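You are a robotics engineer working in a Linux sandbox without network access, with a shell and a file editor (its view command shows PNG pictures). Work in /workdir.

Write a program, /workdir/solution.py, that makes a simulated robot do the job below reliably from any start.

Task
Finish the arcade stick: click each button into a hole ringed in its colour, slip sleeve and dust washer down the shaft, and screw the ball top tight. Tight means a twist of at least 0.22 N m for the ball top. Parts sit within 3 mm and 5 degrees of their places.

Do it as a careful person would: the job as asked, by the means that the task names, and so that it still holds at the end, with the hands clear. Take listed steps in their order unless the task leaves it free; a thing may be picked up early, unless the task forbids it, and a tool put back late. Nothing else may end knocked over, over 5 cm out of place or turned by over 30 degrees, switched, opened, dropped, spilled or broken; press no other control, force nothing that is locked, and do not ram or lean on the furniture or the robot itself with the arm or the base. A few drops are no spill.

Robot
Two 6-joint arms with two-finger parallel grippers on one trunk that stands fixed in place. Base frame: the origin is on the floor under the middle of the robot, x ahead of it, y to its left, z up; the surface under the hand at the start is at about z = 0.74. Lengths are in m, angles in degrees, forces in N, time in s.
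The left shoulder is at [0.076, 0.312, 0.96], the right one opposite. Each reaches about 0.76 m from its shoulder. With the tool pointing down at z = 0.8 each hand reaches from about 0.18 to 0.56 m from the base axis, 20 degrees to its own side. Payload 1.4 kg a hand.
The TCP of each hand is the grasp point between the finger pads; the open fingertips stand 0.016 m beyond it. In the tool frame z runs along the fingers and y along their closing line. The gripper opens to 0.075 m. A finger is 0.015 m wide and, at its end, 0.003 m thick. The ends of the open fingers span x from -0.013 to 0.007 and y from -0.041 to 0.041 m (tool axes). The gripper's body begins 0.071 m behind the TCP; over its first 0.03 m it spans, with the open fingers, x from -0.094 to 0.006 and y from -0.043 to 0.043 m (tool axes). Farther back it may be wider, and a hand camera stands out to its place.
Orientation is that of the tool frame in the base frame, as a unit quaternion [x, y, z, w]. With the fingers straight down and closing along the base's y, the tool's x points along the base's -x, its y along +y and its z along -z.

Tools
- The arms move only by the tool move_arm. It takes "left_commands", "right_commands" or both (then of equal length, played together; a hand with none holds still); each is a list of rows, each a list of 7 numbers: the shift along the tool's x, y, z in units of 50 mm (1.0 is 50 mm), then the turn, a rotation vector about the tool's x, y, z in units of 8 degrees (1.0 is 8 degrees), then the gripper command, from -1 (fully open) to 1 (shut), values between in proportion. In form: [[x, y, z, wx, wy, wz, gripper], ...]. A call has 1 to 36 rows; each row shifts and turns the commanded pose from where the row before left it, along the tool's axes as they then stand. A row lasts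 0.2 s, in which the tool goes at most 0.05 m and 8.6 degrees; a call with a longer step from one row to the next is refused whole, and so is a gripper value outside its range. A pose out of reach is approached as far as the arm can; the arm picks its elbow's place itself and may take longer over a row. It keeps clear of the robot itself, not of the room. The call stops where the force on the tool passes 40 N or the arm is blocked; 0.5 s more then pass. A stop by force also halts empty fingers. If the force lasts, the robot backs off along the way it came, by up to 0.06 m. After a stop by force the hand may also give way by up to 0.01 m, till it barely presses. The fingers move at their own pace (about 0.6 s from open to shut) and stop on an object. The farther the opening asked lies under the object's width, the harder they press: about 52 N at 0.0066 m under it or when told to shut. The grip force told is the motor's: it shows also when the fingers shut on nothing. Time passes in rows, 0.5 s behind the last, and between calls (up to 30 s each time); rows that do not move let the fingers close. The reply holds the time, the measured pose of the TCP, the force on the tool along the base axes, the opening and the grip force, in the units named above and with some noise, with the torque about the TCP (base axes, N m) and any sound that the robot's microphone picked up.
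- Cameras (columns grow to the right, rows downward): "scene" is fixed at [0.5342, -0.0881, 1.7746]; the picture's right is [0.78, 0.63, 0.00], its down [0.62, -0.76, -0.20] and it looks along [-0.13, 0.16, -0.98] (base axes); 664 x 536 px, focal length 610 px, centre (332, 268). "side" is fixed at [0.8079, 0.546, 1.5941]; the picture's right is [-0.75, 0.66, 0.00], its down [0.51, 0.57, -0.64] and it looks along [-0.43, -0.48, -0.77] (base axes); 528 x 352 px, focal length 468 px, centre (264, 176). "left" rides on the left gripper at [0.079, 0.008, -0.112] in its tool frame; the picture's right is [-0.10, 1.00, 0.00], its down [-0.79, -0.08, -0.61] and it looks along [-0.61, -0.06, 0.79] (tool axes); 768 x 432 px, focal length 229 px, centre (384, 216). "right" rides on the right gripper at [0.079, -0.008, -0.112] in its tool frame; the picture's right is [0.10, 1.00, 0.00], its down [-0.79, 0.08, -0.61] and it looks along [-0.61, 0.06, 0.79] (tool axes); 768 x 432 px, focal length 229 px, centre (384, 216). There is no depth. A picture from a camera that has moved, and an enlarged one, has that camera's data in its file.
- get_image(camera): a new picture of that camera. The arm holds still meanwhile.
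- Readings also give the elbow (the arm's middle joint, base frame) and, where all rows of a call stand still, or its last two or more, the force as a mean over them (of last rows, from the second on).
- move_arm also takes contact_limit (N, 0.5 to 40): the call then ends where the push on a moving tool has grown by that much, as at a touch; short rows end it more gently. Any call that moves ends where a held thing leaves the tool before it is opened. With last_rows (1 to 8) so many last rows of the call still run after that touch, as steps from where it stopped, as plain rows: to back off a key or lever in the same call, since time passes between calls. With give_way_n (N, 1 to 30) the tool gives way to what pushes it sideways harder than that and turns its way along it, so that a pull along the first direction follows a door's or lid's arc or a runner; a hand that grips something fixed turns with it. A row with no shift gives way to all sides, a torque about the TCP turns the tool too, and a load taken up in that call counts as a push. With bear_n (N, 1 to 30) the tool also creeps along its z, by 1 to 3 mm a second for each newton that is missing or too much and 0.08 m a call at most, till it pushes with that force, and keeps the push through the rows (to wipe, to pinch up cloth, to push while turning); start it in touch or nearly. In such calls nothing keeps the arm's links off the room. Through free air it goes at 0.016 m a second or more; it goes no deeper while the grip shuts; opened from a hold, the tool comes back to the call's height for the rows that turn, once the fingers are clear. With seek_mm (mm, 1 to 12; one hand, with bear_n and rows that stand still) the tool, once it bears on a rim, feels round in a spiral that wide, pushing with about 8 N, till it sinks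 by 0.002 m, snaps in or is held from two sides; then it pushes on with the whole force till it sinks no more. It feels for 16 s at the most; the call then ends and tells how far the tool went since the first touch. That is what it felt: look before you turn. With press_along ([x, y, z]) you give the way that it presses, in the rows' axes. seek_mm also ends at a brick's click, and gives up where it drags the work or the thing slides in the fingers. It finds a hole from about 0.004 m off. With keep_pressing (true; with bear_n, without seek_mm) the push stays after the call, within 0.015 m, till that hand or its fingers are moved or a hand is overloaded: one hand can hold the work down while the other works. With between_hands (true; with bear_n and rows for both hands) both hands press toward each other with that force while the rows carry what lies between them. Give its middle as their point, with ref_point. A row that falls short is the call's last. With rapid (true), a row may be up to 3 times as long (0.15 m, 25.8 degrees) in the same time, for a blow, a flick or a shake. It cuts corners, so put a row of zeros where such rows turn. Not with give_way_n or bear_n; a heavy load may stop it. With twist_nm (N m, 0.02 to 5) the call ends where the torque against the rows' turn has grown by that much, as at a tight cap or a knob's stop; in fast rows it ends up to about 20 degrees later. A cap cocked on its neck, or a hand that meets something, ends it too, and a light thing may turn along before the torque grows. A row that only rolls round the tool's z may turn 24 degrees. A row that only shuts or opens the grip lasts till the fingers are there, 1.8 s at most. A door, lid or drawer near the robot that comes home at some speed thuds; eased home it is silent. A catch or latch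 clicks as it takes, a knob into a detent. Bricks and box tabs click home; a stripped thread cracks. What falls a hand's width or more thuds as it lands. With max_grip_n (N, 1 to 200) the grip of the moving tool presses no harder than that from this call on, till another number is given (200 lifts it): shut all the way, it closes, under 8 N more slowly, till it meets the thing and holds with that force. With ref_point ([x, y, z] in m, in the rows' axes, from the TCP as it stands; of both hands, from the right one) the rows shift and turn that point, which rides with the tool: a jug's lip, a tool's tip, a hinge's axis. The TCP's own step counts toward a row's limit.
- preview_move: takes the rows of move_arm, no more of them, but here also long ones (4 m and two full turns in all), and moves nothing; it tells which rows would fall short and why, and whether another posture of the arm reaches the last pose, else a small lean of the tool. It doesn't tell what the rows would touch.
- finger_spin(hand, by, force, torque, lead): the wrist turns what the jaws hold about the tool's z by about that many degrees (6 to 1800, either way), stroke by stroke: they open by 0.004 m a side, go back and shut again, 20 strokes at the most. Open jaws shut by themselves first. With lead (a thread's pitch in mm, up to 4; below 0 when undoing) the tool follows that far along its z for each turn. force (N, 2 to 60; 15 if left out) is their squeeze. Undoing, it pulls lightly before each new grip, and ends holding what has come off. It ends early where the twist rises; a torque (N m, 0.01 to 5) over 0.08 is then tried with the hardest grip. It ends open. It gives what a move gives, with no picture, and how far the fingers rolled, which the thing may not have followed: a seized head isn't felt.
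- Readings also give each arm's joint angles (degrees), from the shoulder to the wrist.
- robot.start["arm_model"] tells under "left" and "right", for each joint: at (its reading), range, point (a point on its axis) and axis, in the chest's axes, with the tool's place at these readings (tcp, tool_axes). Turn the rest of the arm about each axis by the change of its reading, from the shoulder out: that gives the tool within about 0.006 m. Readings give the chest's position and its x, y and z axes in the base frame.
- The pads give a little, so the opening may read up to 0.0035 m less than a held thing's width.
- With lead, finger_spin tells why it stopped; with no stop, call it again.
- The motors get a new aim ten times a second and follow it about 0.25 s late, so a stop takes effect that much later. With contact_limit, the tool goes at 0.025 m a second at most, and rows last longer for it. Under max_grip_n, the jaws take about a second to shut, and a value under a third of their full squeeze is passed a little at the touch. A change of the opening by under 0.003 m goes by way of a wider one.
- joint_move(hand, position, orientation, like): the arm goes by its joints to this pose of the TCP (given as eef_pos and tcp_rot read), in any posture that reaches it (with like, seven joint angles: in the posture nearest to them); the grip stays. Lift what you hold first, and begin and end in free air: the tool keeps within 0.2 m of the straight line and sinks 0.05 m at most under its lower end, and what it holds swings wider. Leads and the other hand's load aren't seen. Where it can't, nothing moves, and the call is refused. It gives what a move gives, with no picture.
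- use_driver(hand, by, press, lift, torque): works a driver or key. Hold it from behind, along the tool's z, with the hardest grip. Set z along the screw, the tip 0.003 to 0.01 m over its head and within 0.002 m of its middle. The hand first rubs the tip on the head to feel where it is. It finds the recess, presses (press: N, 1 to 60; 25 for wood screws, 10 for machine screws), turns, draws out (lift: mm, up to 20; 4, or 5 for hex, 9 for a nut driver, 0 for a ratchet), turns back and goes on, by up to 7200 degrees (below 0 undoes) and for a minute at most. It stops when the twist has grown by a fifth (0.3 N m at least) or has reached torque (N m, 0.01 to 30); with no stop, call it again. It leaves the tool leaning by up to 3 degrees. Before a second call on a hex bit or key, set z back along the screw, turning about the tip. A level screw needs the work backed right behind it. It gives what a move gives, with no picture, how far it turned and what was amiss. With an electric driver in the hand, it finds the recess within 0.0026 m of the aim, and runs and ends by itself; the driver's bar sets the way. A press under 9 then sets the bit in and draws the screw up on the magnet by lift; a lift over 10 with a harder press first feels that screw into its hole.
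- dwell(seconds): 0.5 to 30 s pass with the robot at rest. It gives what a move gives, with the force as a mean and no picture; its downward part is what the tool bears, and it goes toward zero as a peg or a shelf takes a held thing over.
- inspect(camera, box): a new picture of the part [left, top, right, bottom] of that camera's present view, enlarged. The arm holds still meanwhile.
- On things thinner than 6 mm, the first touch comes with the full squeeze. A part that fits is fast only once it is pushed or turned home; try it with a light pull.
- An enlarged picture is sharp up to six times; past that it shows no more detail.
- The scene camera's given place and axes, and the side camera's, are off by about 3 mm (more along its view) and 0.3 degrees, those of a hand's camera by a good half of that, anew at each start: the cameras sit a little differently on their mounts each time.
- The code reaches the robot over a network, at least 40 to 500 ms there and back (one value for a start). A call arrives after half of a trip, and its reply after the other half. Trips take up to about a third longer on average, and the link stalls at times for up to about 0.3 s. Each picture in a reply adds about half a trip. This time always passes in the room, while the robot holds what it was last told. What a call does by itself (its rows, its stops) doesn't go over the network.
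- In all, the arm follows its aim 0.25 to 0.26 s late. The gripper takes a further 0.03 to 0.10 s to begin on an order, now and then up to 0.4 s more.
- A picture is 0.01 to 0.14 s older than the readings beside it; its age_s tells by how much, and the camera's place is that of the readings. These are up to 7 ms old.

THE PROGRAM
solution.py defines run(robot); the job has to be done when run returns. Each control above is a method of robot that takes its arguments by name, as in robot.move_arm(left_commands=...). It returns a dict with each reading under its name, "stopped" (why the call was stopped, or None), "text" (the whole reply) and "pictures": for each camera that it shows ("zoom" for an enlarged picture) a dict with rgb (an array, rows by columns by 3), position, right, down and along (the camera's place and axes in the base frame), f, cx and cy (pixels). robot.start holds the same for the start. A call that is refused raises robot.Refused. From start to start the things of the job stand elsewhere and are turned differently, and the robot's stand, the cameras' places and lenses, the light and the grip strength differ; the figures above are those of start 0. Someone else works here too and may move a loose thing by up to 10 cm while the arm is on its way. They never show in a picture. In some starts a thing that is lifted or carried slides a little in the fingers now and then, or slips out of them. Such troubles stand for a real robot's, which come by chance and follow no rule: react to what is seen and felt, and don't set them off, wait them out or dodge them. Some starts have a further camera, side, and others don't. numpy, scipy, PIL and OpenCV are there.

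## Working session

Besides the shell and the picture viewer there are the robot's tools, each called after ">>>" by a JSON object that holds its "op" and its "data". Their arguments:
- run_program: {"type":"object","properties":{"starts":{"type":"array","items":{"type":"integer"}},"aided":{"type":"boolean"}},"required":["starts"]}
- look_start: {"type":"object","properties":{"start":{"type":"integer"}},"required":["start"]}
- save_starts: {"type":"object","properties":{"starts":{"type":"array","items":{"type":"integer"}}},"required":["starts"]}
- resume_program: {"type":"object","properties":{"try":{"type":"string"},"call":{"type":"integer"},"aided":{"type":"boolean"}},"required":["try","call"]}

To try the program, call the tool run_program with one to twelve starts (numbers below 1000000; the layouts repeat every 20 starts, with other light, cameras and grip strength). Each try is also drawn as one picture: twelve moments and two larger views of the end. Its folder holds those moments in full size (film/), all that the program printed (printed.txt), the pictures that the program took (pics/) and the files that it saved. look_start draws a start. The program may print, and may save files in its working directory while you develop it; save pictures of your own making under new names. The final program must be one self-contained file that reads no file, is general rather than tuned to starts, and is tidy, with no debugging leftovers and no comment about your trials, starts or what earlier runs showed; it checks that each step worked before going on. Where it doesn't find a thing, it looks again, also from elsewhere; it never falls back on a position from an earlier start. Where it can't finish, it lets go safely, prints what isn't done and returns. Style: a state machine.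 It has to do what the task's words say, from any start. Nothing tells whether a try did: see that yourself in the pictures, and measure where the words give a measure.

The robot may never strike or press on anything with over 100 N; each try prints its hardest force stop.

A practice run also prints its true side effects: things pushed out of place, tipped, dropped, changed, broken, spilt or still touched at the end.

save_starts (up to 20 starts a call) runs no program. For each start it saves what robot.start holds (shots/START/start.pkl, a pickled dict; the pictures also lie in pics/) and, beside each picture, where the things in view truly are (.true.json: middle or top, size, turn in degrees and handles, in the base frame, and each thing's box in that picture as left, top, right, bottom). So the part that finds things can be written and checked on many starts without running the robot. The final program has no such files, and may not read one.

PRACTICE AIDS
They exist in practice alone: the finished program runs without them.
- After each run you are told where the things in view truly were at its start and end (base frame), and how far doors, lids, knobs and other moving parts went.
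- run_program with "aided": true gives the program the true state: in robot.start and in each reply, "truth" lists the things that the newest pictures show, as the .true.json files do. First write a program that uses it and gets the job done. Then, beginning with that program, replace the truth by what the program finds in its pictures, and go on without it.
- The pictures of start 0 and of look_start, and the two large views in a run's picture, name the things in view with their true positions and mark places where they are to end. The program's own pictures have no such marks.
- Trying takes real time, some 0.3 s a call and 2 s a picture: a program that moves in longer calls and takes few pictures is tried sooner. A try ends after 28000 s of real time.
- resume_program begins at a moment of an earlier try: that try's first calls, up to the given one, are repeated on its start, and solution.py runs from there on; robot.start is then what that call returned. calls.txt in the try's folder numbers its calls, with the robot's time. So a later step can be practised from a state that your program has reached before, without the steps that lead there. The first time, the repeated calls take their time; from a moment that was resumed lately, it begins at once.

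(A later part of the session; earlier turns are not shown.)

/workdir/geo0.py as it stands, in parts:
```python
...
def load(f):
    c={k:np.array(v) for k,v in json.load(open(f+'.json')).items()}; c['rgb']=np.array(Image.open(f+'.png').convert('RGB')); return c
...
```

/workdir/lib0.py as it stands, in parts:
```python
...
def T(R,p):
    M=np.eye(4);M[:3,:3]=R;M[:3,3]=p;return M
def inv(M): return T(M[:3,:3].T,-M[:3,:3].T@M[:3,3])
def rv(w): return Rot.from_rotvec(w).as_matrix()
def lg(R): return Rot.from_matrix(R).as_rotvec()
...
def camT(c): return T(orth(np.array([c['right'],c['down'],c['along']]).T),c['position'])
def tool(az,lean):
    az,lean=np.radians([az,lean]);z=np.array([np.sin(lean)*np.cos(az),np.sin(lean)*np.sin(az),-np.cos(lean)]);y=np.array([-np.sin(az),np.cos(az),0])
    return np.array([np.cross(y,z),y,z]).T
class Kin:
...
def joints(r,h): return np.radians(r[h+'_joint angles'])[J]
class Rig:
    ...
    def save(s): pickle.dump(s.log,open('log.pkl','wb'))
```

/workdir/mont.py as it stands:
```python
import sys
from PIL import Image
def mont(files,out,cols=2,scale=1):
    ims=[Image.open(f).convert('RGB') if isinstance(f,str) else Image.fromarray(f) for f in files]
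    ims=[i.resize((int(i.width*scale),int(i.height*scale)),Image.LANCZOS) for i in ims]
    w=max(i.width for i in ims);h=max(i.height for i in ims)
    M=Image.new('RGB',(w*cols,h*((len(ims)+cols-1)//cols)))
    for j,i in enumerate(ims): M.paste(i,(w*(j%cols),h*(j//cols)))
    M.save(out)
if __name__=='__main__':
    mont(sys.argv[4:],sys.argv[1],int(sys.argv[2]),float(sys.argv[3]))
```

```bash
cd /workdir; sed -n 80,96p runs/004_start8/printed.txt | cut -c1-400; python3 -c "
import pickle,numpy as np
L=pickle.load(open('runs/004_start8/log.pkl','rb'))
print('move',np.mean([e['wall'] for e in L if e['kind']=='move']),'pic',np.mean([e['wall'] for e in L if e['kind']=='pic']))
from mont import mont
P=[e['c']['rgb'] for e in L if e['kind']=='pic']
mont(P[:15],'/tmp/a.png',3,0.8)
"
```

```text
 112.7 l          cmd [426. -56. 878.] err [ 0.4 44.7  8.1] [-0.2 -0.2  4.6] F [-0.9, 1.6, -0.6] w 0.0382 0.1 [40. 40. 72. 48. 90.  1.]  ['left hand out of reach, approached as far as the arm can: row 6 (row 6: the arm would meet the other arm; short by 0.016 m and 2.0 degrees)']
 114.7 l          cmd [446. -26. 848.] err [-3.3 43.6  3.6] [0.1 0.2 4.5] F [0.5, -2.1, -0.3] w 0.0382 0.1 [36. 33. 94. 23. 90.  1.]  
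 117.0 l          cmd [486. -76. 848.] err [ 1.4 49.5  7.3] [-0.4 -0.4  4.9] F [-0.8, 1.0, 1.4] w 0.0382 0.1 [37. 46. 72. 32. 90.  1.]  
 118.8 l          cmd [396. -76. 838.] err [32.1 43.7  6.8] [-2.3 -2.5  6.8] F [4.7, -3.3, 0.0] w 0.0382 0.0 [42. 43. 78. 36. 90.  1.]  ['left hand out of reach, approached as far as the arm can: row 3 (row 3: the arm would meet the other arm; short by 0.007 m and 1.0 degrees)']
 120.3 l          cmd [396. -76. 838.] err [31.3 44.9  5.4] [ -1.5  -2.6 -22.1] F [0.4, -0.9, 0.1] w 0.0382 0.0 [42. 43. 78. 37. 91.  2.]  ['left hand out of reach, approached as far as the arm can: row 1 (row 1: the arm would meet the other arm; short by 0.0 m and 5.0 degrees)']
 123.7 l          cmd [396. -76. 838.] err [30.7 42.2 11.4] [ -1.6  -3.3 -21.8] F [-1.8, 0.0, 0.1] w 0.0382 0.1 [ 41.  46.  69.  50.  73. -58.]  
 126.6 l          cmd [426.  -6. 868.] err [53.6 25.6 11.8] [ -1.7  -3.2 -22.7] F [-1.2, 0.5, -0.4] w 0.0382 0.0 [ 34.  49.  57.  57.  83. -28.]  
 128.8 l          cmd [426.  74. 878.] err [84.4 23.4  6. ] [ -1.2  -2.7 -21.8] F [1.0, -1.2, 0.4] w 0.0382 0.0 [ 21.  34.  85.  32.  74. -28.]  
 131.2 l          cmd [426. 184. 868.] err [125.   11.8   9.8] [ -1.9  -3.5 -22.2] F [-2.7, 0.9, -0.1] w 0.0382 0.0 [ 12.  55.  46.  66.  84. -27.]  
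 133.3 l          cmd [426. 184. 813.] err [128.1  10.8  11.4] [ -1.9  -3.5 -22.2] F [0.4, -0.6, 0.9] w 0.0382 0.0 [ 12.  57.  54.  56.  84. -27.]  
 135.6 l          cmd [486. 244. 813.] err [145.9 -13.7  10.4] [ -1.2  -3.1 -22.2] F [0.2, 0.0, -0.6] w 0.0382 0.0 [  6.  76.  18.  64.  81. -22.]  
 138.2 l          cmd [366. 244. 813.] err [155.3  30.5  -0.7] [ -1.4  -2.4 -21.9] F [1.2, -0.4, -0.1] w 0.0382 0.1 [  2.  40.  89.  31.  78. -29.]  
 140.7 l          cmd [366. 184. 858.] err [130.   36.8   4.7] [ -1.9  -3.2 -21.8] F [-1.4, 1.0, 0.6] w 0.0382 0.1 [ 12.  48.  63.  66.  88. -30.]  
 143.9 l          cmd [426. -36. 858.] err [44.6 29.9 11.2] [ -1.4  -3.4 -22. ] F [1.7, -1.0, -0.5] w 0.0382 0.1 [ 35.  42.  74.  38.  78. -27.]  
 145.3 l ax0      cmd [427. -36. 858.] err [43.7 30.1 11.1] [ -1.4  -3.3 -21.9] F [0.0, 1.4, -0.4] w 0.0382 0.1 [ 35.  42.  74.  38.  78. -27.]  
 146.4 l ax0      cmd [428. -36. 858.] err [43.6 30.  11. ] [ -1.4  -3.4 -21.8] F [-2.6, 1.6, -0.6] w 0.0382 0.0 [ 35.  42.  74.  38.  78. -27.]  
 147.4 l ax0      cmd [429. -36. 858.] err [42.6 29.9 11.3] [ -1.4  -3.4 -21.8] F [-0.8, 1.7, -0.5] w 0.0382 0.1 [ 35.  42.  74.  38.  78. -27.]  
move 0.5308897990685004 pic 0.7094150053130256
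```

View /tmp/a.png

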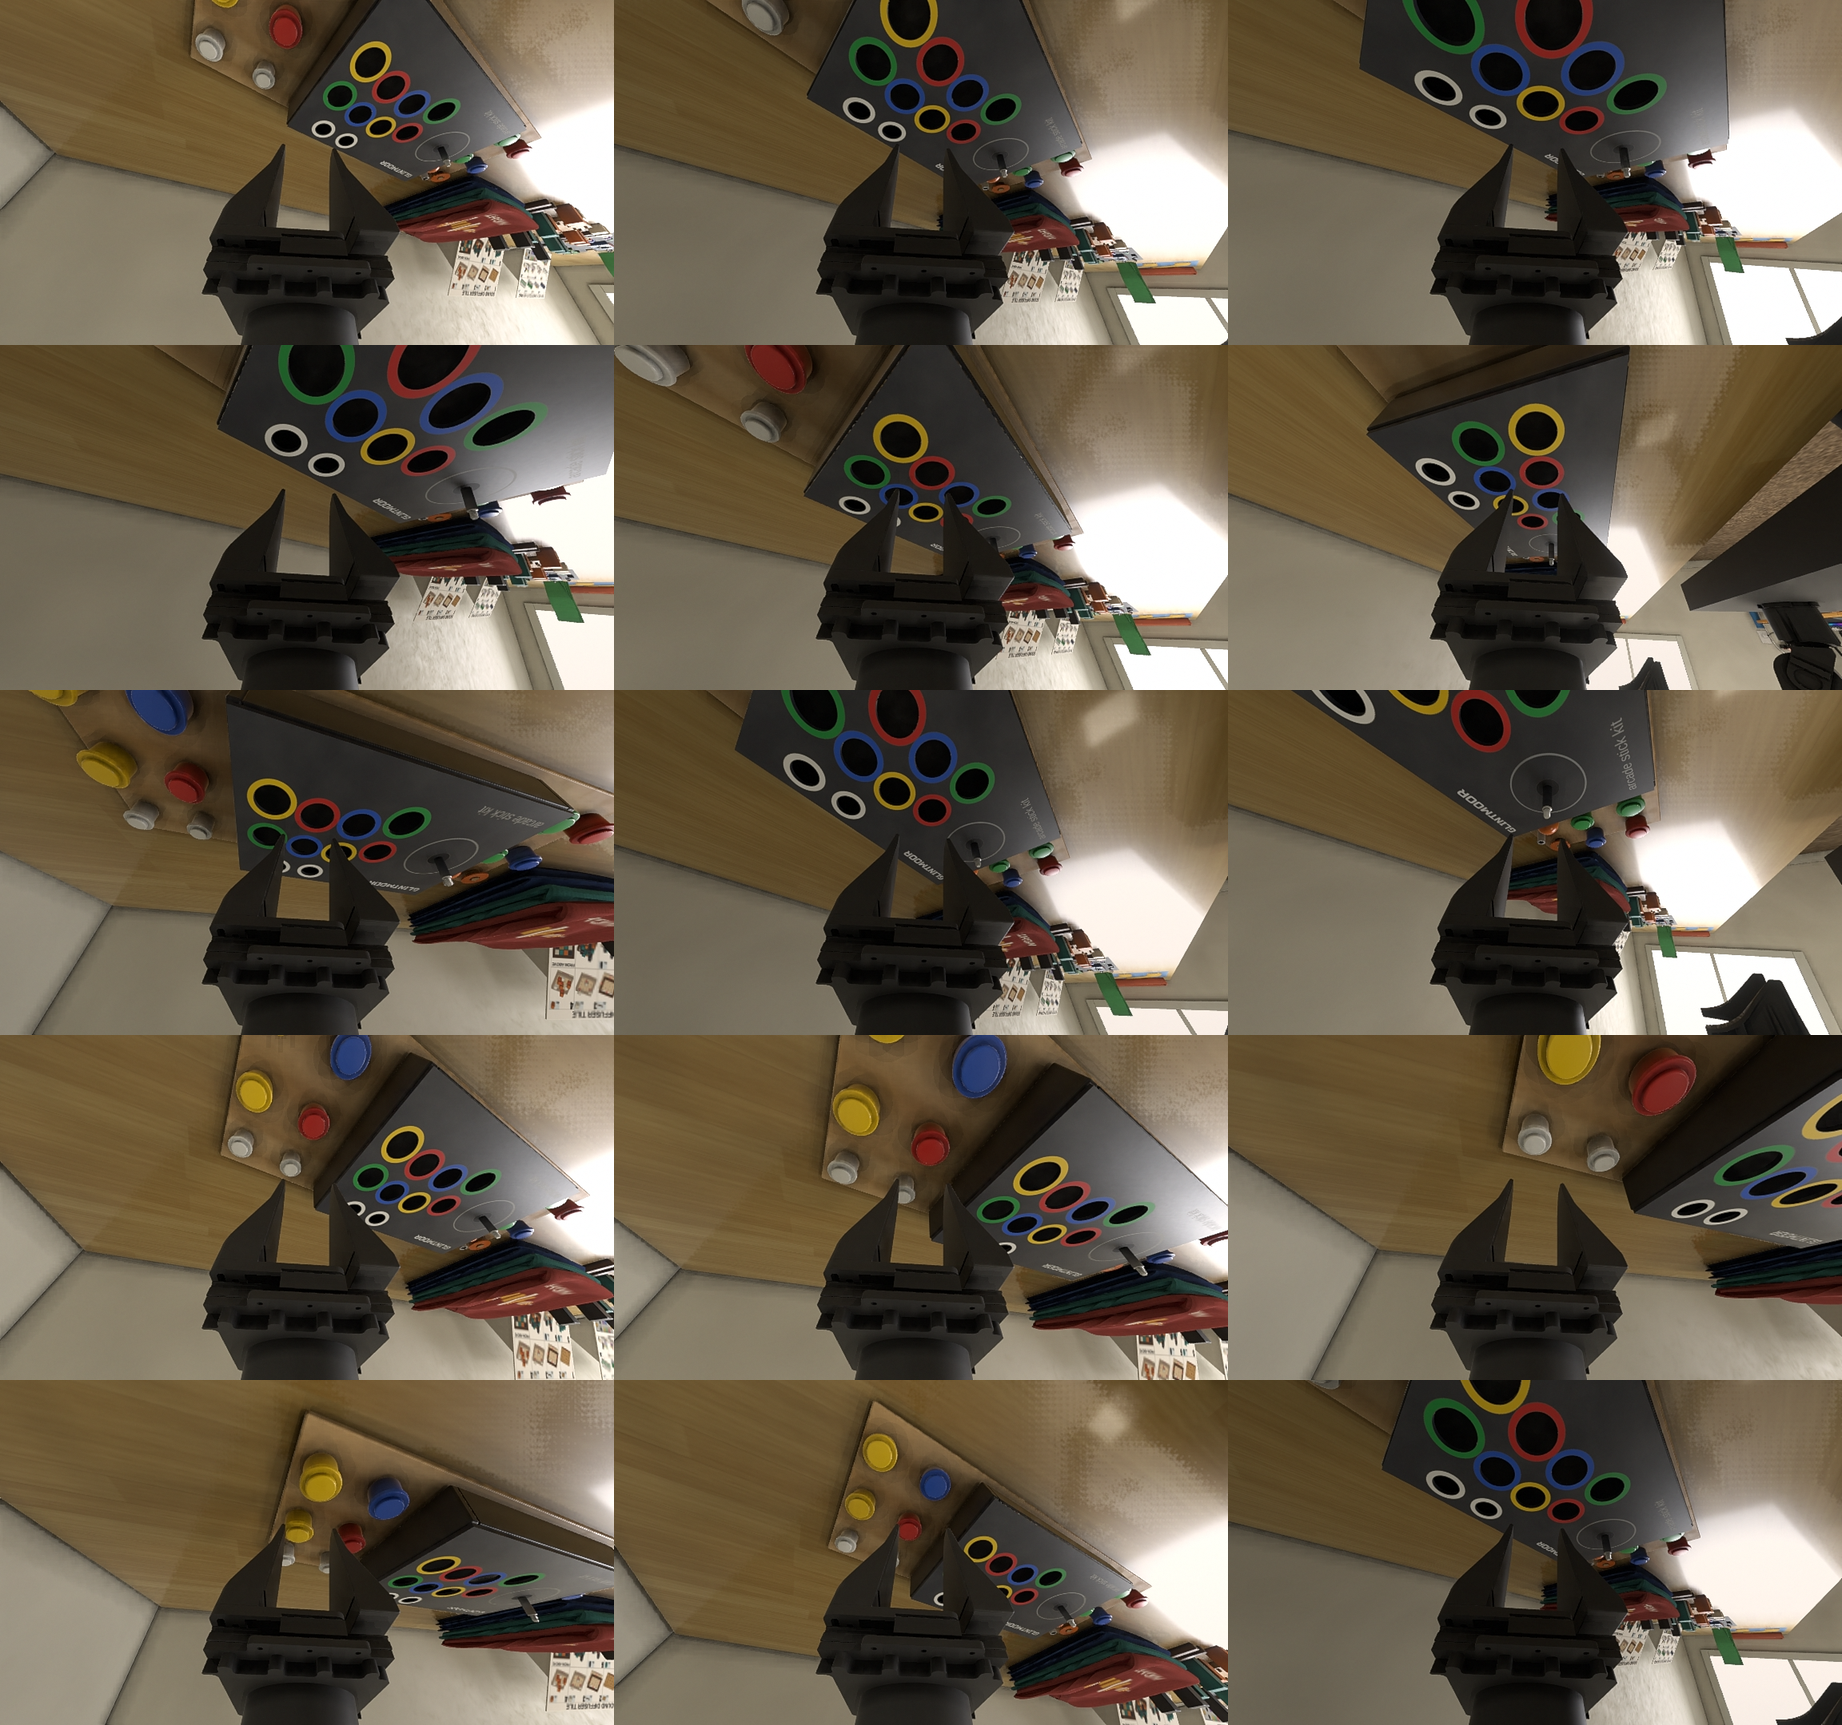

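```bash
cd /workdir; cat > vis0.py <<'EOF'
import numpy as np, cv2
from lib0 import *
HOLES=[('red',4,8),('yellow',18,-32),('blue',18,-72),('green',12,-112),('green',-42,8),('blue',-28,-32),('red',-28,-72),('yellow',-34,-112),('white',66,-52),('white',66,-96)]
HP=np.array([[x,y,0] for _,x,y in HOLES])/1000.
HC=[c for c,_,_ in HOLES]
RI=np.array([.0121 if c=='white' else .0151 for c in HC]);RO=RI+.005
SHAFT=np.array([-.006,.08,0])
def cmap(rgb,c):
    R,G,B=rgb[...,0],rgb[...,1],rgb[...,2]
    return {'red':lambda:R-np.maximum(G,B),'green':lambda:G-np.maximum(R,B),'blue':lambda:B-np.maximum(R,G),'yellow':lambda:np.minimum(R,G)-B,'white':lambda:np.minimum(np.minimum(R,G),B),'orange':lambda:R-B}[c]()
LIN={'red':[1,-.6,-.4],'green':[-.6,1,-.2],'blue':[-.6,-.2,1],'yellow':[.5,.5,-.5],'white':[.33,.33,.33]}
def px(c,P): return np.stack([c['cx']+c['f']*P[...,0]/P[...,2],c['cy']+c['f']*P[...,1]/P[...,2]],-1)
def app(M,P): return P@M[:3,:3].T+M[:3,3]
def samp(img,uv):
    s=uv.shape[:-1];m=(uv-.5).astype('f4').reshape(-1,s[-1],2)
    return cv2.remap(img,m,None,cv2.INTER_LINEAR,borderMode=cv2.BORDER_REPLICATE).reshape(s+img.shape[2:])
def circ(n):
    a=np.arange(n)*2*np.pi/n;return np.stack([np.cos(a),np.sin(a),0*a],1)
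def search(c,M,sp,sr,rng=np.random.default_rng(0)):
    img=c['rgb'].astype('f4');C=circ(8)
    maps={k:np.clip(cmap(img,k),0,70 if k!='white' else 160)/(70 if k!='white' else 160) for k in set(HC)}
    val=np.clip(img.max(2),0,60)/60
    for sc,bl in((1,3),(.5,2),(.25,1.5),(.12,1),(.06,1)):
        n=3000;W=rng.normal(size=(n,3))*sr*sc;D=rng.normal(size=(n,3))*sp*sc;W[0]=0;D[0]=0
        Rs=Rot.from_rotvec(W).as_matrix();S=np.zeros(n);vb=cv2.GaussianBlur(val,(0,0),bl)
        piv=app(M,HP.mean(0))*(0 if sc==1 else 1)
        for k in maps:
            mb=cv2.GaussianBlur(maps[k],(0,0),bl)
            for i in range(10):
                if HC[i]!=k: continue
                P=app(M,np.vstack([HP[i]+C*(RI[i]+.0025),HP[i]+C*RI[i]*.5]))
                Q=np.einsum('nij,pj->npi',Rs,P-piv)+piv+D[:,None];Q[...,2]=np.maximum(Q[...,2],.01);uv=px(c,Q)
                ins=(uv[...,0]>0)&(uv[...,0]<img.shape[1])&(uv[...,1]>0)&(uv[...,1]<img.shape[0])
                S+=(samp(mb,uv[:,:8])*ins[:,:8]).mean(1)*((1-samp(vb,uv[:,8:]))*ins[:,8:]).mean(1)
        b=S.argmax();M=T(Rs[b],piv-Rs[b]@piv+D[b])@M
    return M,S[b]
def edges(c,img,M,P,N,W,rad):
    Q=app(M,P);uv=px(c,Q);Tn=np.cross([0,0,1],N)
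    t=px(c,app(M,P+Tn*1e-4))-uv;t/=np.linalg.norm(t,axis=1)[:,None];n=np.stack([t[:,1],-t[:,0]],1)
    n*=np.sign(((px(c,app(M,P+N*1e-4))-uv)*n).sum(1))[:,None]
    s=np.arange(-rad-1,rad+1.01,.5);pr=(samp(img,uv[:,None]+s[:,None]*n[:,None])*W[:,None]).sum(2)
    d=pr[:,:-2]-pr[:,2:];d=(d[:,:-2]+2*d[:,1:-1]+d[:,2:])/4;k=np.clip(d.argmax(1),1,d.shape[1]-2);i=np.arange(len(P))
    a,b,e=d[i,k-1],d[i,k],d[i,k+1];off=s[k+2]+.25*np.clip((a-e)/np.minimum(a-2*b+e,-1e-6),-2,2)
    ok=(b>6)&(b>=a)&(b>=e)&(Q[:,2]>.02)&(uv[:,0]>3)&(uv[:,0]<img.shape[1]-3)&(uv[:,1]>3)&(uv[:,1]<img.shape[0]-3)
    return uv+off[:,None]*n,n,ok
def jac(c,Q,n):
    g=np.stack([n[:,0],n[:,1],-(n[:,0]*Q[:,0]+n[:,1]*Q[:,1])/Q[:,2]],1)*c['f']/Q[:,2:]
    return np.hstack([g,np.cross(Q,g)])
def ringmodel(n=32):
    C=circ(n);P=[];N=[];W=[];I=[]
    for i in range(10):
        for r,sg in((RO[i],1),(RI[i],-1)):
            P.append(HP[i]+C*r);N.append(C*sg);W.append(np.tile(LIN[HC[i]],(n,1)));I+=[(i,sg)]*n
    return np.vstack(P),np.vstack(N),np.vstack(W),np.array(I)
def pnp(c,M,rads=(5,4,3,2,1.5,1.5)):
    img=c['rgb'].astype('f4');P,N,W,I=ringmodel()
    for rad in rads:
        e,n,ok=edges(c,img,M,P,N,W,rad)
        for it in range(4):
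            Q=app(M,P);r=((e-px(c,Q))*n).sum(1);w=ok/(1+(r/(rad/4))**2)**2
            Jc=jac(c,Q,n);H=Jc.T@(Jc*w[:,None])+np.eye(6)*1e-3;d=np.linalg.solve(H,Jc.T@(w*r));M=T(rv(d[3:]),d[:3])@M
    good=ok&(abs(r)<.8)
    return M,dict(n=good.sum(),rms=np.sqrt((r[good]**2).mean()),e=e,nn=n,good=good,H=H,r=r,I=I,N=N)
EOF
cat > t1.py <<'EOF'
from vis0 import *
import sys
L=pickle.load(open('runs/004_start8/log.pkl','rb'))
C=T(rv([0,0,np.radians(-4)]),[0.426,-0.006,0.798])
out=[];prev={}
for e in L:
    if e['kind']!='pic': continue
    c=e['c'];Tc=camT(c);h=e['h'];D=prev.get(h,np.eye(4))
    M,s=search(c,inv(Tc@D)@C,.008,.05)
    M,i=pnp(c,M)
    k=Kin(L[0]['r'],h);Tt=C@inv(M)@inv(k.cam);Tr=Tc@inv(k.cam)
    if i['n']>250: prev[h]=inv(Tc)@C@inv(M);out.append((h,c,M,i,e['last']))
    print(h,'%.1f'%s,i['n'],'%.2f'%i['rms'],np.round((Tt[:3,3]-Tr[:3,3])*1000,1),np.round(np.degrees(lg(Tr[:3,:3].T@Tt[:3,:3])),2),np.round(np.degrees(joints(e['last'],h))))
pickle.dump(out,open('/tmp/pnp.pkl','wb'))
print(k.cam)
EOF
time python3 t1.py
```

```text
right 7.5 636 0.31 [-3.  -6.2  1.2] [-0.75  0.   -1.55] [22. 19. 98. 43. 90.  0.]
right 7.3 606 0.32 [-1.3 -8.2  0.1] [-0.64  0.07 -1.34] [34. 31. 89. 41. 90.  0.]
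right 6.2 515 0.36 [-1.4 -9.8 -0.5] [-0.55  0.18 -1.45] [35. 32. 96. 22. 90. -0.]
right 6.1 490 0.37 [-2.6 -7.7  0.2] [-0.86  0.17 -1.62] [28. 34. 94. 22. 90. -0.]
right 5.6 531 0.31 [-1.8 -8.3  0.1] [-0.62  0.15 -1.44] [ 34.  27. 104.  28.  90.  -0.]
right 6.6 569 0.34 [-1.1 -6.8  0.8] [-0.52 -0.24 -1.59] [ 33.  28. 103.  32.  80. -29.]
right 6.3 563 0.29 [-3.4 -7.9  0.1] [-0.69  0.61 -1.36] [ 35.  28. 103.  32. 100.  29.]
right 6.4 522 0.34 [-0.  -8.7 -0.3] [-0.61  0.08 -1.25] [39. 43. 70. 52. 90.  0.]
right 1.5 132 0.27 [ 0.3 -9.4 -2.1] [-0.6   0.43 -1.5 ] [46. 42. 74. 35. 90.  0.]
right 6.8 603 0.32 [-2.4 -6.1  1.4] [-0.94 -0.   -1.46] [16. 28. 94. 48. 90.  0.]
right 5.6 527 0.34 [-2.5 -6.6  1.6] [-0.95 -0.01 -1.52] [ 16.  32. 100.  37.  90.   0.]
right 3.5 327 0.33 [-3.2 -6.   0.8] [-1.08 -0.12 -1.39] [ 6. 34. 99. 27. 90. -0.]
right 4.5 548 0.40 [-4.1 -7.9  2.2] [-0.89 -0.07 -1.29] [  8.  13. 132.  16.  90.   0.]
right 3.9 364 0.34 [-1.6 -7.3  1.9] [-0.91 -0.08 -1.07] [ 18.  25. 102.  53.  90.  -0.]
right 6.6 580 0.34 [-1.9 -8.7 -0.1] [-0.6   0.09 -1.4 ] [36. 30. 95. 30. 90.  0.]
right 6.7 579 0.34 [-2.5 -7.5 -0.2] [-0.66  0.13 -1.58] [36. 30. 95. 29. 90.  0.]
right 6.7 583 0.34 [-1.3 -9.1 -0.4] [-0.56  0.12 -1.44] [36. 31. 95. 29. 90. -0.]
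right 6.6 583 0.35 [-1.9 -8.1 -0.2] [-0.6   0.15 -1.51] [36. 31. 95. 29. 90. -0.]
left 6.4 628 0.33 [-1.2  1.8  2.9] [2.04 0.06 2.35] [23. 20. 97. 43. 90. -0.]
left 7.7 628 0.29 [1.  2.5 0.5] [1.8  0.3  2.34] [40. 40. 72. 48. 90.  1.]
left 6.2 590 0.31 [-1.4  2.1  0.8] [1.95 0.35 2.68] [36. 33. 94. 23. 90.  1.]
left 7.2 546 0.32 [ 1.1  3.7 -0.2] [1.93 0.29 2.48] [37. 46. 72. 32. 90.  1.]
left 6.9 591 0.30 [ 1.5  3.4 -0.2] [1.86 0.35 2.42] [42. 43. 78. 36. 90.  1.]
left 7.0 592 0.30 [ 0.8  3.5 -0.2] [1.85 0.41 2.42] [42. 43. 78. 37. 91.  2.]
left 7.1 585 0.31 [ 2.1 -1.8  1.1] [ 1.19 -1.46  2.5 ] [ 41.  46.  69.  50.  73. -58.]
left 6.9 595 0.30 [ 1.7 -0.2  1.2] [ 1.86 -0.68  2.56] [ 34.  49.  57.  57.  83. -28.]
left 5.5 628 0.35 [0.9 1.4 2.4] [ 1.79 -0.71  2.59] [ 21.  34.  85.  32.  74. -28.]
left 5.3 623 0.35 [ 2.5 -0.1  3. ] [ 1.97 -0.91  2.61] [ 12.  55.  46.  66.  84. -27.]
left 3.8 601 0.38 [2.5 0.6 2.8] [ 1.97 -0.89  2.62] [ 12.  57.  54.  56.  84. -27.]
left 0.6 101 0.22 [ 4.5 18.6 10.6] [ 1.61 -0.35  2.88] [  6.  76.  18.  64.  81. -22.]
left 1.0 485 0.41 [1.5 1.  4.8] [ 1.81 -0.98  2.69] [  2.  40.  89.  31.  78. -29.]
left 4.8 622 0.38 [2.9 1.2 2.9] [ 1.94 -1.08  2.31] [ 12.  48.  63.  66.  88. -30.]
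left 7.4 630 0.31 [2.3 2.2 1.1] [ 1.72 -0.58  2.45] [ 35.  42.  74.  38.  78. -27.]
left 7.4 632 0.30 [1.8 1.5 1.3] [ 1.74 -0.56  2.49] [ 35.  41.  75.  38.  78. -27.]
left 7.5 639 0.30 [1.  0.6 0.9] [ 1.84 -0.55  2.59] [ 35.  42.  75.  38.  78. -27.]
left 7.5 637 0.30 [1.1 0.3 1. ] [ 1.82 -0.56  2.6 ] [ 35.  42.  75.  38.  78. -27.]
[[-0.09571807 -0.78640789 -0.61024641  0.07864284]
 [ 0.99540797 -0.07624261 -0.05787947  0.0070698 ]
 [-0.00100991 -0.61298425  0.79009448 -0.1119424 ]
 [ 0.          0.          0.          1.        ]]
real	0m9.788s
user	0m9.522s
sys	0m0.347s
```

```bash
cd /workdir; cat > t2.py <<'EOF'
from vis0 import *
import vis0
from scipy.optimize import least_squares
out=pickle.load(open('/tmp/pnp.pkl','rb'))
Ms=[o[2] for o in out]
for it in range(4):
    rowsA=[];rowsb=[]
    P,N,W,I=ringmodel();HH=np.zeros((26,26));bb=np.zeros(26);rs=[]
    for j,(h,c,M,i,l) in enumerate(out):
        M,i=pnp(c,Ms[j],(2,1.5));Ms[j]=M;g=i['good'];Q=app(M,P);Jc=jac(c,Q,i['nn']);G=Jc[:,:3]@M[:3,:3]
        A=np.zeros((len(P),26));ar=np.arange(len(P))
        A[ar,I[:,0]*2]=G[:,0];A[ar,I[:,0]*2+1]=G[:,1]
        A[ar,20+(I[:,0]>=8)*2+(I[:,1]>0)]=(G*N).sum(1)*I[:,1]
        uv=px(c,Q);A[:,24]=(((uv-[384,216])*i['nn']).sum(1))*((uv-[384,216])**2).sum(1)/229.**2
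        A[:,25]=1
        A=A[g];Jc=Jc[g];r=i['r'][g]
        Pm=lambda X:X-Jc@np.linalg.lstsq(Jc,X,rcond=None)[0]
        A=Pm(A);r=Pm(r);HH+=A.T@A;bb+=A.T@r;rs.append(i['rms'])
    d=np.linalg.solve(HH+np.diag([3e4]*20+[0]*6),bb)
    vis0.HP[:,:2]+=d[:20].reshape(10,2);RI[:8]+=d[20];RO[:8]+=d[21];RI[8:]+=d[22];RO[8:]+=d[23]
    print(np.mean(rs),d[24:],RI[[0,8]]*1000,RO[[0,8]]*1000)
print(np.round(HP[:,:2]*1000,2))
h,c,M,i,l=out[2]
M,i=pnp(c,Ms[2],(2,1.5))
im=cv2.resize(c['rgb'],None,fx=4,fy=4,interpolation=cv2.INTER_CUBIC)
for e,n,r,g in zip(i['e'],i['nn'],i['r'],i['good']):
    if g: cv2.line(im,tuple((e*4).astype(int)),tuple((e*4+n*r*40).astype(int)),(255,255,255),1)
cv2.imwrite('/tmp/a.png',im[:850,700:2500,::-1])
EOF
python3 t2.py
```

```text
0.33203157030561714 [2.00565375e-05 3.38252592e-01] [15.07054241 12.1092884 ] [19.60326612 16.56529656]
0.378550775425028 [-2.00043490e-04  3.44499307e-01] [15.07821331 12.11854938] [19.57932285 16.55831527]
0.39012730233943815 [-2.62704459e-04  3.48017862e-01] [15.08550754 12.13021766] [19.5652509  16.53940626]
0.3959943469712888 [-2.61660977e-04  3.45537603e-01] [15.08623209 12.13239326] [19.56295099 16.53320007]
[[   4.47    8.04]
 [  18.16  -32.1 ]
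 [  17.88  -72.08]
 [  11.58 -112.06]
 [ -41.5     8.32]
 [ -27.81  -31.79]
 [ -28.11  -71.76]
 [ -34.43 -111.76]
 [  66.05  -52.42]
 [  65.71  -96.38]]
```

View /tmp/a.png

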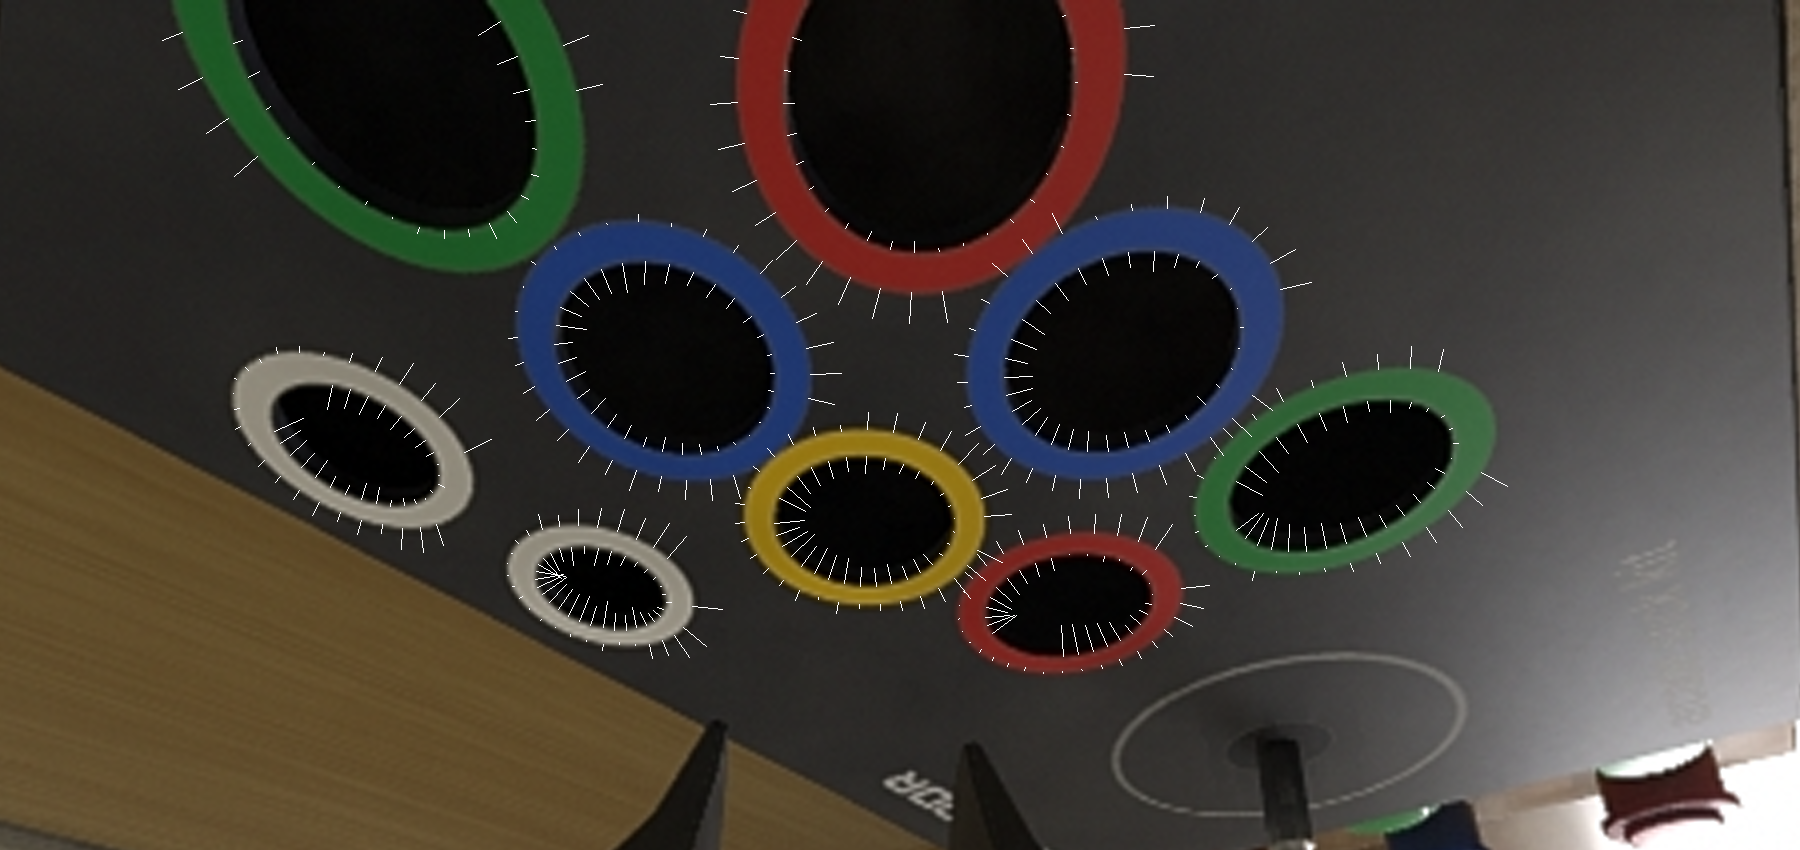

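```bash
cd /workdir; sed -i 's/RO=RI+.005/RO=RI+.0045/' vis0.py; cat > solution.py <<'EOF'
import sys;sys.path.insert(0,'/workdir')
from vis0 import *
def run(robot):
    g=Rig(robot)
    try: main(g,robot)
    finally: g.save()
def zoom(g,h,c,M,p,hw,tag):
    Q=app(M,np.array(p));u=px(c,Q);w=max(hw*c['f']/Q[2],36)
    H,W=c['rgb'].shape[:2];a=W/H
    u=np.clip(u,[w*a,w],[W-w*a,H-w])
    return g.pic(h,[u[0]-w*a,u[1]-w,u[0]+w*a,u[1]+w],tag)
def main(g,robot):
    tr={t['name']:t for t in robot.start['truth']};case=np.array(tr['arcade stick case']['centre']);case[2]=0.798
    C=T(rv([0,0,np.radians(tr['arcade stick case']['yaw']+90)]),case)
    base={'left':np.array([.06,.3]),'right':np.array([.06,-.3])}
    def P(h,off,lean,daz=0):
        p=app(C,np.array(off)/1000);d=p[:2]-base[h]
        return T(tool(np.degrees(np.arctan2(d[1],d[0]))+daz,lean),p)
    def look(h,pts):
        c=g.pic(h,tag='full');M,s=search(c,inv(camT(c))@C,.008,.05);M,i=pnp(c,M);print(i['n'],i['rms'])
        if i['n']<200: M=inv(camT(c))@C
        g.log[-1]['M']=M
        for p,tag in pts: zoom(g,h,c,M,np.array(p)/1000,.026,tag);g.log[-1]['M']=M
    h='right'
    g.go('left',T(tool(30,10),[.3,.45,.98]))
    g.go(h,P(h,[0,-200,90],20),g=-1)
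    g.go(h,P(h,[-40,-250,25],40));look(h,[((-66,-254,-36),'yellow'),((-66,-190,-36),'blue')])
    g.go(h,P(h,[-80,-270,20],55));look(h,[((-66,-254,-36),'yellow'),((-66,-190,-36),'blue'),((60,-254,-36),'white')])
    g.go(h,P(h,[80,-250,25],35));look(h,[((60,-254,-36),'white')])
    g.go(h,P(h,[40,-250,60],20));look(h,[((-2,-254,-36),'yellow')])
    g.go(h,T(tool(0,60),[.45,-.25,1.05]))
    g.go(h,T(tool(0,90),[.55,-.15,1.25]),g=-.3)
    sc=robot.start['pictures']['scene']
    g.pic('scene');zoom(g,'scene',sc,inv(camT(sc)),[.52,-.15,1.25],.06,'finger')
    g.go(h,T(tool(0,90)@rv([0,0,np.pi/2]),[.55,-.15,1.25]))
    zoom(g,'scene',sc,inv(camT(sc)),[.52,-.15,1.25],.06,'finger');zoom(g,'scene',sc,inv(camT(sc)),[.47,-.15,1.25],.17,'finger')
    g.go(h,T(tool(0,90),[.55,-.15,1.25]))
    g.go(h,T(tool(-20,20),[.33,-.42,1.0]))
    for gr in (-1,0,1):
        g.go(h,g.cmd[h],g=gr,hold=4);g.pic(h,[384-128,216-90,384+128,216+54],'tips')
    h='left'
    g.go(h,P(h,[0,200,90],20),g=-1)
    g.go(h,P(h,[80,225,25],35));look(h,[((78,205,-36),'sleeve'),((66,254,-38),'washer'),((48,175,-34),'ball')])
    g.go(h,P(h,[30,260,30],45,-20));look(h,[((78,205,-36),'sleeve'),((66,254,-38),'washer'),((48,175,-34),'ball')])
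    g.go(h,P(h,[0,120,90],30))
    g.go(h,P(h,[-6,80,65],30));look(h,[((-6,80,17),'shaft')])
    g.go(h,P(h,[-26,90,55],55));look(h,[((-6,80,17),'shaft')])
    g.go(h,P(h,[0,0,70],25))
    rng=np.random.default_rng(0)
    for n in (0,3,8,16,30):
        for k in range(6):
            g.go(h,P(h,rng.uniform(-20,20,3)+[0,0,80],25),hold=n,tag='hold%d'%n)
    for k in range(25): g.go(h,g.cmd[h],hold=0,tag='still')
EOF
```

```text
(no output)
```

>>> {"op": "run_program", "data": {"starts": [6], "aided": true}}

```text
start 6: the program ran to its end; ended at 194 s after 106 calls; force stops 0; side effects: none; picture: runs/005_start6/film.png
truly, at the start (base frame, m): arcade stick case middle [0.373, 0.005, 0.79], turned -90.0 degrees; shaft sleeve middle [0.45, 0.211, 0.761], turned 90.0 degrees; dust washer middle [0.437, 0.26, 0.76], turned 90.0 degrees; red arcade button middle [0.372, -0.185, 0.762], turned 90.0 degrees; green arcade button middle [0.306, 0.195, 0.762], turned 90.0 degrees; yellow arcade button middle [0.308, -0.249, 0.762], turned 90.0 degrees; blue arcade button middle [0.369, 0.259, 0.762], turned 90.0 degrees; blue arcade button middle [0.308, -0.185, 0.762], turned 90.0 degrees; red arcade button middle [0.305, 0.259, 0.762], turned 90.0 degrees; green arcade button middle [0.37, 0.195, 0.762], turned 90.0 degrees; yellow arcade button middle [0.372, -0.249, 0.762], turned 90.0 degrees; white arcade button middle [0.434, -0.184, 0.762], turned 90.0 degrees; white arcade button middle [0.434, -0.248, 0.762], turned 90.0 degrees; ball top middle [0.42, 0.181, 0.764], turned 90.0 degrees; kit board middle [0.373, 0.005, 0.751], turned -90.0 degrees
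truly, at the end (base frame, m): arcade stick case middle [0.373, 0.005, 0.79], turned -90.0 degrees; shaft sleeve middle [0.45, 0.211, 0.761], turned 90.0 degrees; dust washer middle [0.437, 0.26, 0.76], turned 90.0 degrees; red arcade button middle [0.372, -0.185, 0.762], turned 90.0 degrees; green arcade button middle [0.306, 0.195, 0.762], turned 90.0 degrees; yellow arcade button middle [0.308, -0.249, 0.762], turned 90.0 degrees; blue arcade button middle [0.369, 0.259, 0.762], turned 90.0 degrees; blue arcade button middle [0.308, -0.185, 0.762], turned 90.0 degrees; red arcade button middle [0.305, 0.259, 0.762], turned 90.0 degrees; green arcade button middle [0.37, 0.195, 0.762], turned 90.0 degrees; yellow arcade button middle [0.372, -0.249, 0.762], turned 90.0 degrees; white arcade button middle [0.434, -0.184, 0.762], turned 90.0 degrees; white arcade button middle [0.434, -0.248, 0.762], turned 90.0 degrees; ball top middle [0.42, 0.181, 0.764], turned 90.0 degrees; kit board middle [0.373, 0.005, 0.751], turned -90.0 degrees
29. 90. 36. 90. -0.]  
 176.3 l still    cmd [390.3 -10.4 887.2] err [1.5 1.8 1.7] [-0.2 -0.4  0.1] F [0.5, -0.7, 0.1] w 0.0749 0.0 [43. 29. 90. 36. 90. -0.]  
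 177.3 l still    cmd [390.3 -10.4 887.2] err [1.5 1.8 1.7] [-0.2 -0.4  0.1] F [-0.7, 0.7, 0.7] w 0.0749 0.0 [43. 29. 90. 36. 90. -0.]  
 178.4 l still    cmd [390.3 -10.4 887.2] err [1.5 1.8 1.7] [-0.2 -0.4  0.1] F [-0.7, 0.7, 0.0] w 0.0749 0.2 [43. 29. 90. 36. 90. -0.]  
 179.4 l still    cmd [390.3 -10.4 887.2] err [1.5 1.7 1.8] [-0.2 -0.4  0.1] F [-0.8, 0.6, 0.3] w 0.0749 0.0 [43. 29. 90. 36. 90. -0.]  
 180.5 l still    cmd [390.3 -10.4 887.2] err [1.5 1.7 1.8] [-0.2 -0.4  0.1] F [-1.3, 0.5, -0.5] w 0.0749 0.0 [43. 29. 90. 36. 90. -0.]  
 181.5 l still    cmd [390.3 -10.4 887.2] err [1.5 1.7 1.8] [-0.2 -0.4  0.1] F [-1.1, 1.5, -1.1] w 0.0749 0.1 [43. 29. 90. 36. 90. -0.]  
 182.6 l still    cmd [390.3 -10.4 887.2] err [1.5 1.7 1.8] [-0.2 -0.4  0.1] F [-1.0, 1.0, -0.2] w 0.0749 0.0 [43. 29. 90. 36. 90. -0.]  
 183.6 l still    cmd [390.3 -10.4 887.2] err [1.5 1.7 1.8] [-0.2 -0.4  0.1] F [-0.8, 0.6, -0.7] w 0.0749 0.1 [43. 29. 90. 36. 90. -0.]  
 184.7 l still    cmd [390.3 -10.4 887.2] err [1.6 1.7 1.8] [-0.2 -0.4  0.1] F [-0.3, 1.5, 0.0] w 0.0749 0.1 [43. 29. 90. 36. 90. -0.]  
 185.7 l still    cmd [390.3 -10.4 887.2] err [1.6 1.7 1.8] [-0.2 -0.4  0.1] F [-0.5, 1.3, 0.9] w 0.0749 0.1 [43. 29. 90. 36. 90. -0.]  
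 186.8 l still    cmd [390.3 -10.4 887.2] err [1.6 1.6 1.8] [-0.2 -0.4  0.1] F [-0.8, 0.2, -0.5] w 0.0749 0.2 [43. 29. 90. 36. 90. -0.]  
 187.8 l still    cmd [390.3 -10.4 887.2] err [1.6 1.6 1.8] [-0.2 -0.4  0.1] F [-0.2, 0.1, -0.5] w 0.0749 0.2 [43. 29. 90. 36. 90. -0.]  
 188.8 l still    cmd [390.3 -10.4 887.2] err [1.6 1.6 1.8] [-0.2 -0.4  0.1] F [0.3, 0.6, 0.2] w 0.0749 0.0 [43. 29. 90. 36. 90. -0.]  
 189.9 l still    cmd [390.3 -10.4 887.2] err [1.6 1.6 1.8] [-0.2 -0.4  0.1] F [-0.5, 0.3, -0.3] w 0.0749 0.1 [43. 29. 90. 36. 90. -0.]  
 190.9 l still    cmd [390.3 -10.4 887.2] err [1.6 1.6 1.8] [-0.2 -0.4  0.1] F [-0.4, 1.0, -0.5] w 0.0749 0.0 [43. 29. 90. 36. 90. -0.]  
 192.0 l still    cmd [390.3 -10.4 887.2] err [1.6 1.6 1.8] [-0.2 -0.4  0.1] F [-0.9, -0.1, -1.6] w 0.0749 0.0 [43. 29. 90. 36. 90. -0.]  
 193.0 l still    cmd [390.3 -10.4 887.2] err [1.6 1.6 1.8] [-0.2 -0.4  0.1] F [-0.6, 0.9, -0.4] w 0.0749 0.0 [43. 29. 90. 36. 90. -0.]  
 194.1 l still    cmd [390.3 -10.4 887.2] err [1.6 1.5 1.8] [-0.2 -0.4  0.1] F [-1.1, 0.3, -0.3] w 0.0749 0.1 [43. 29. 90. 36. 90. -0.]
```

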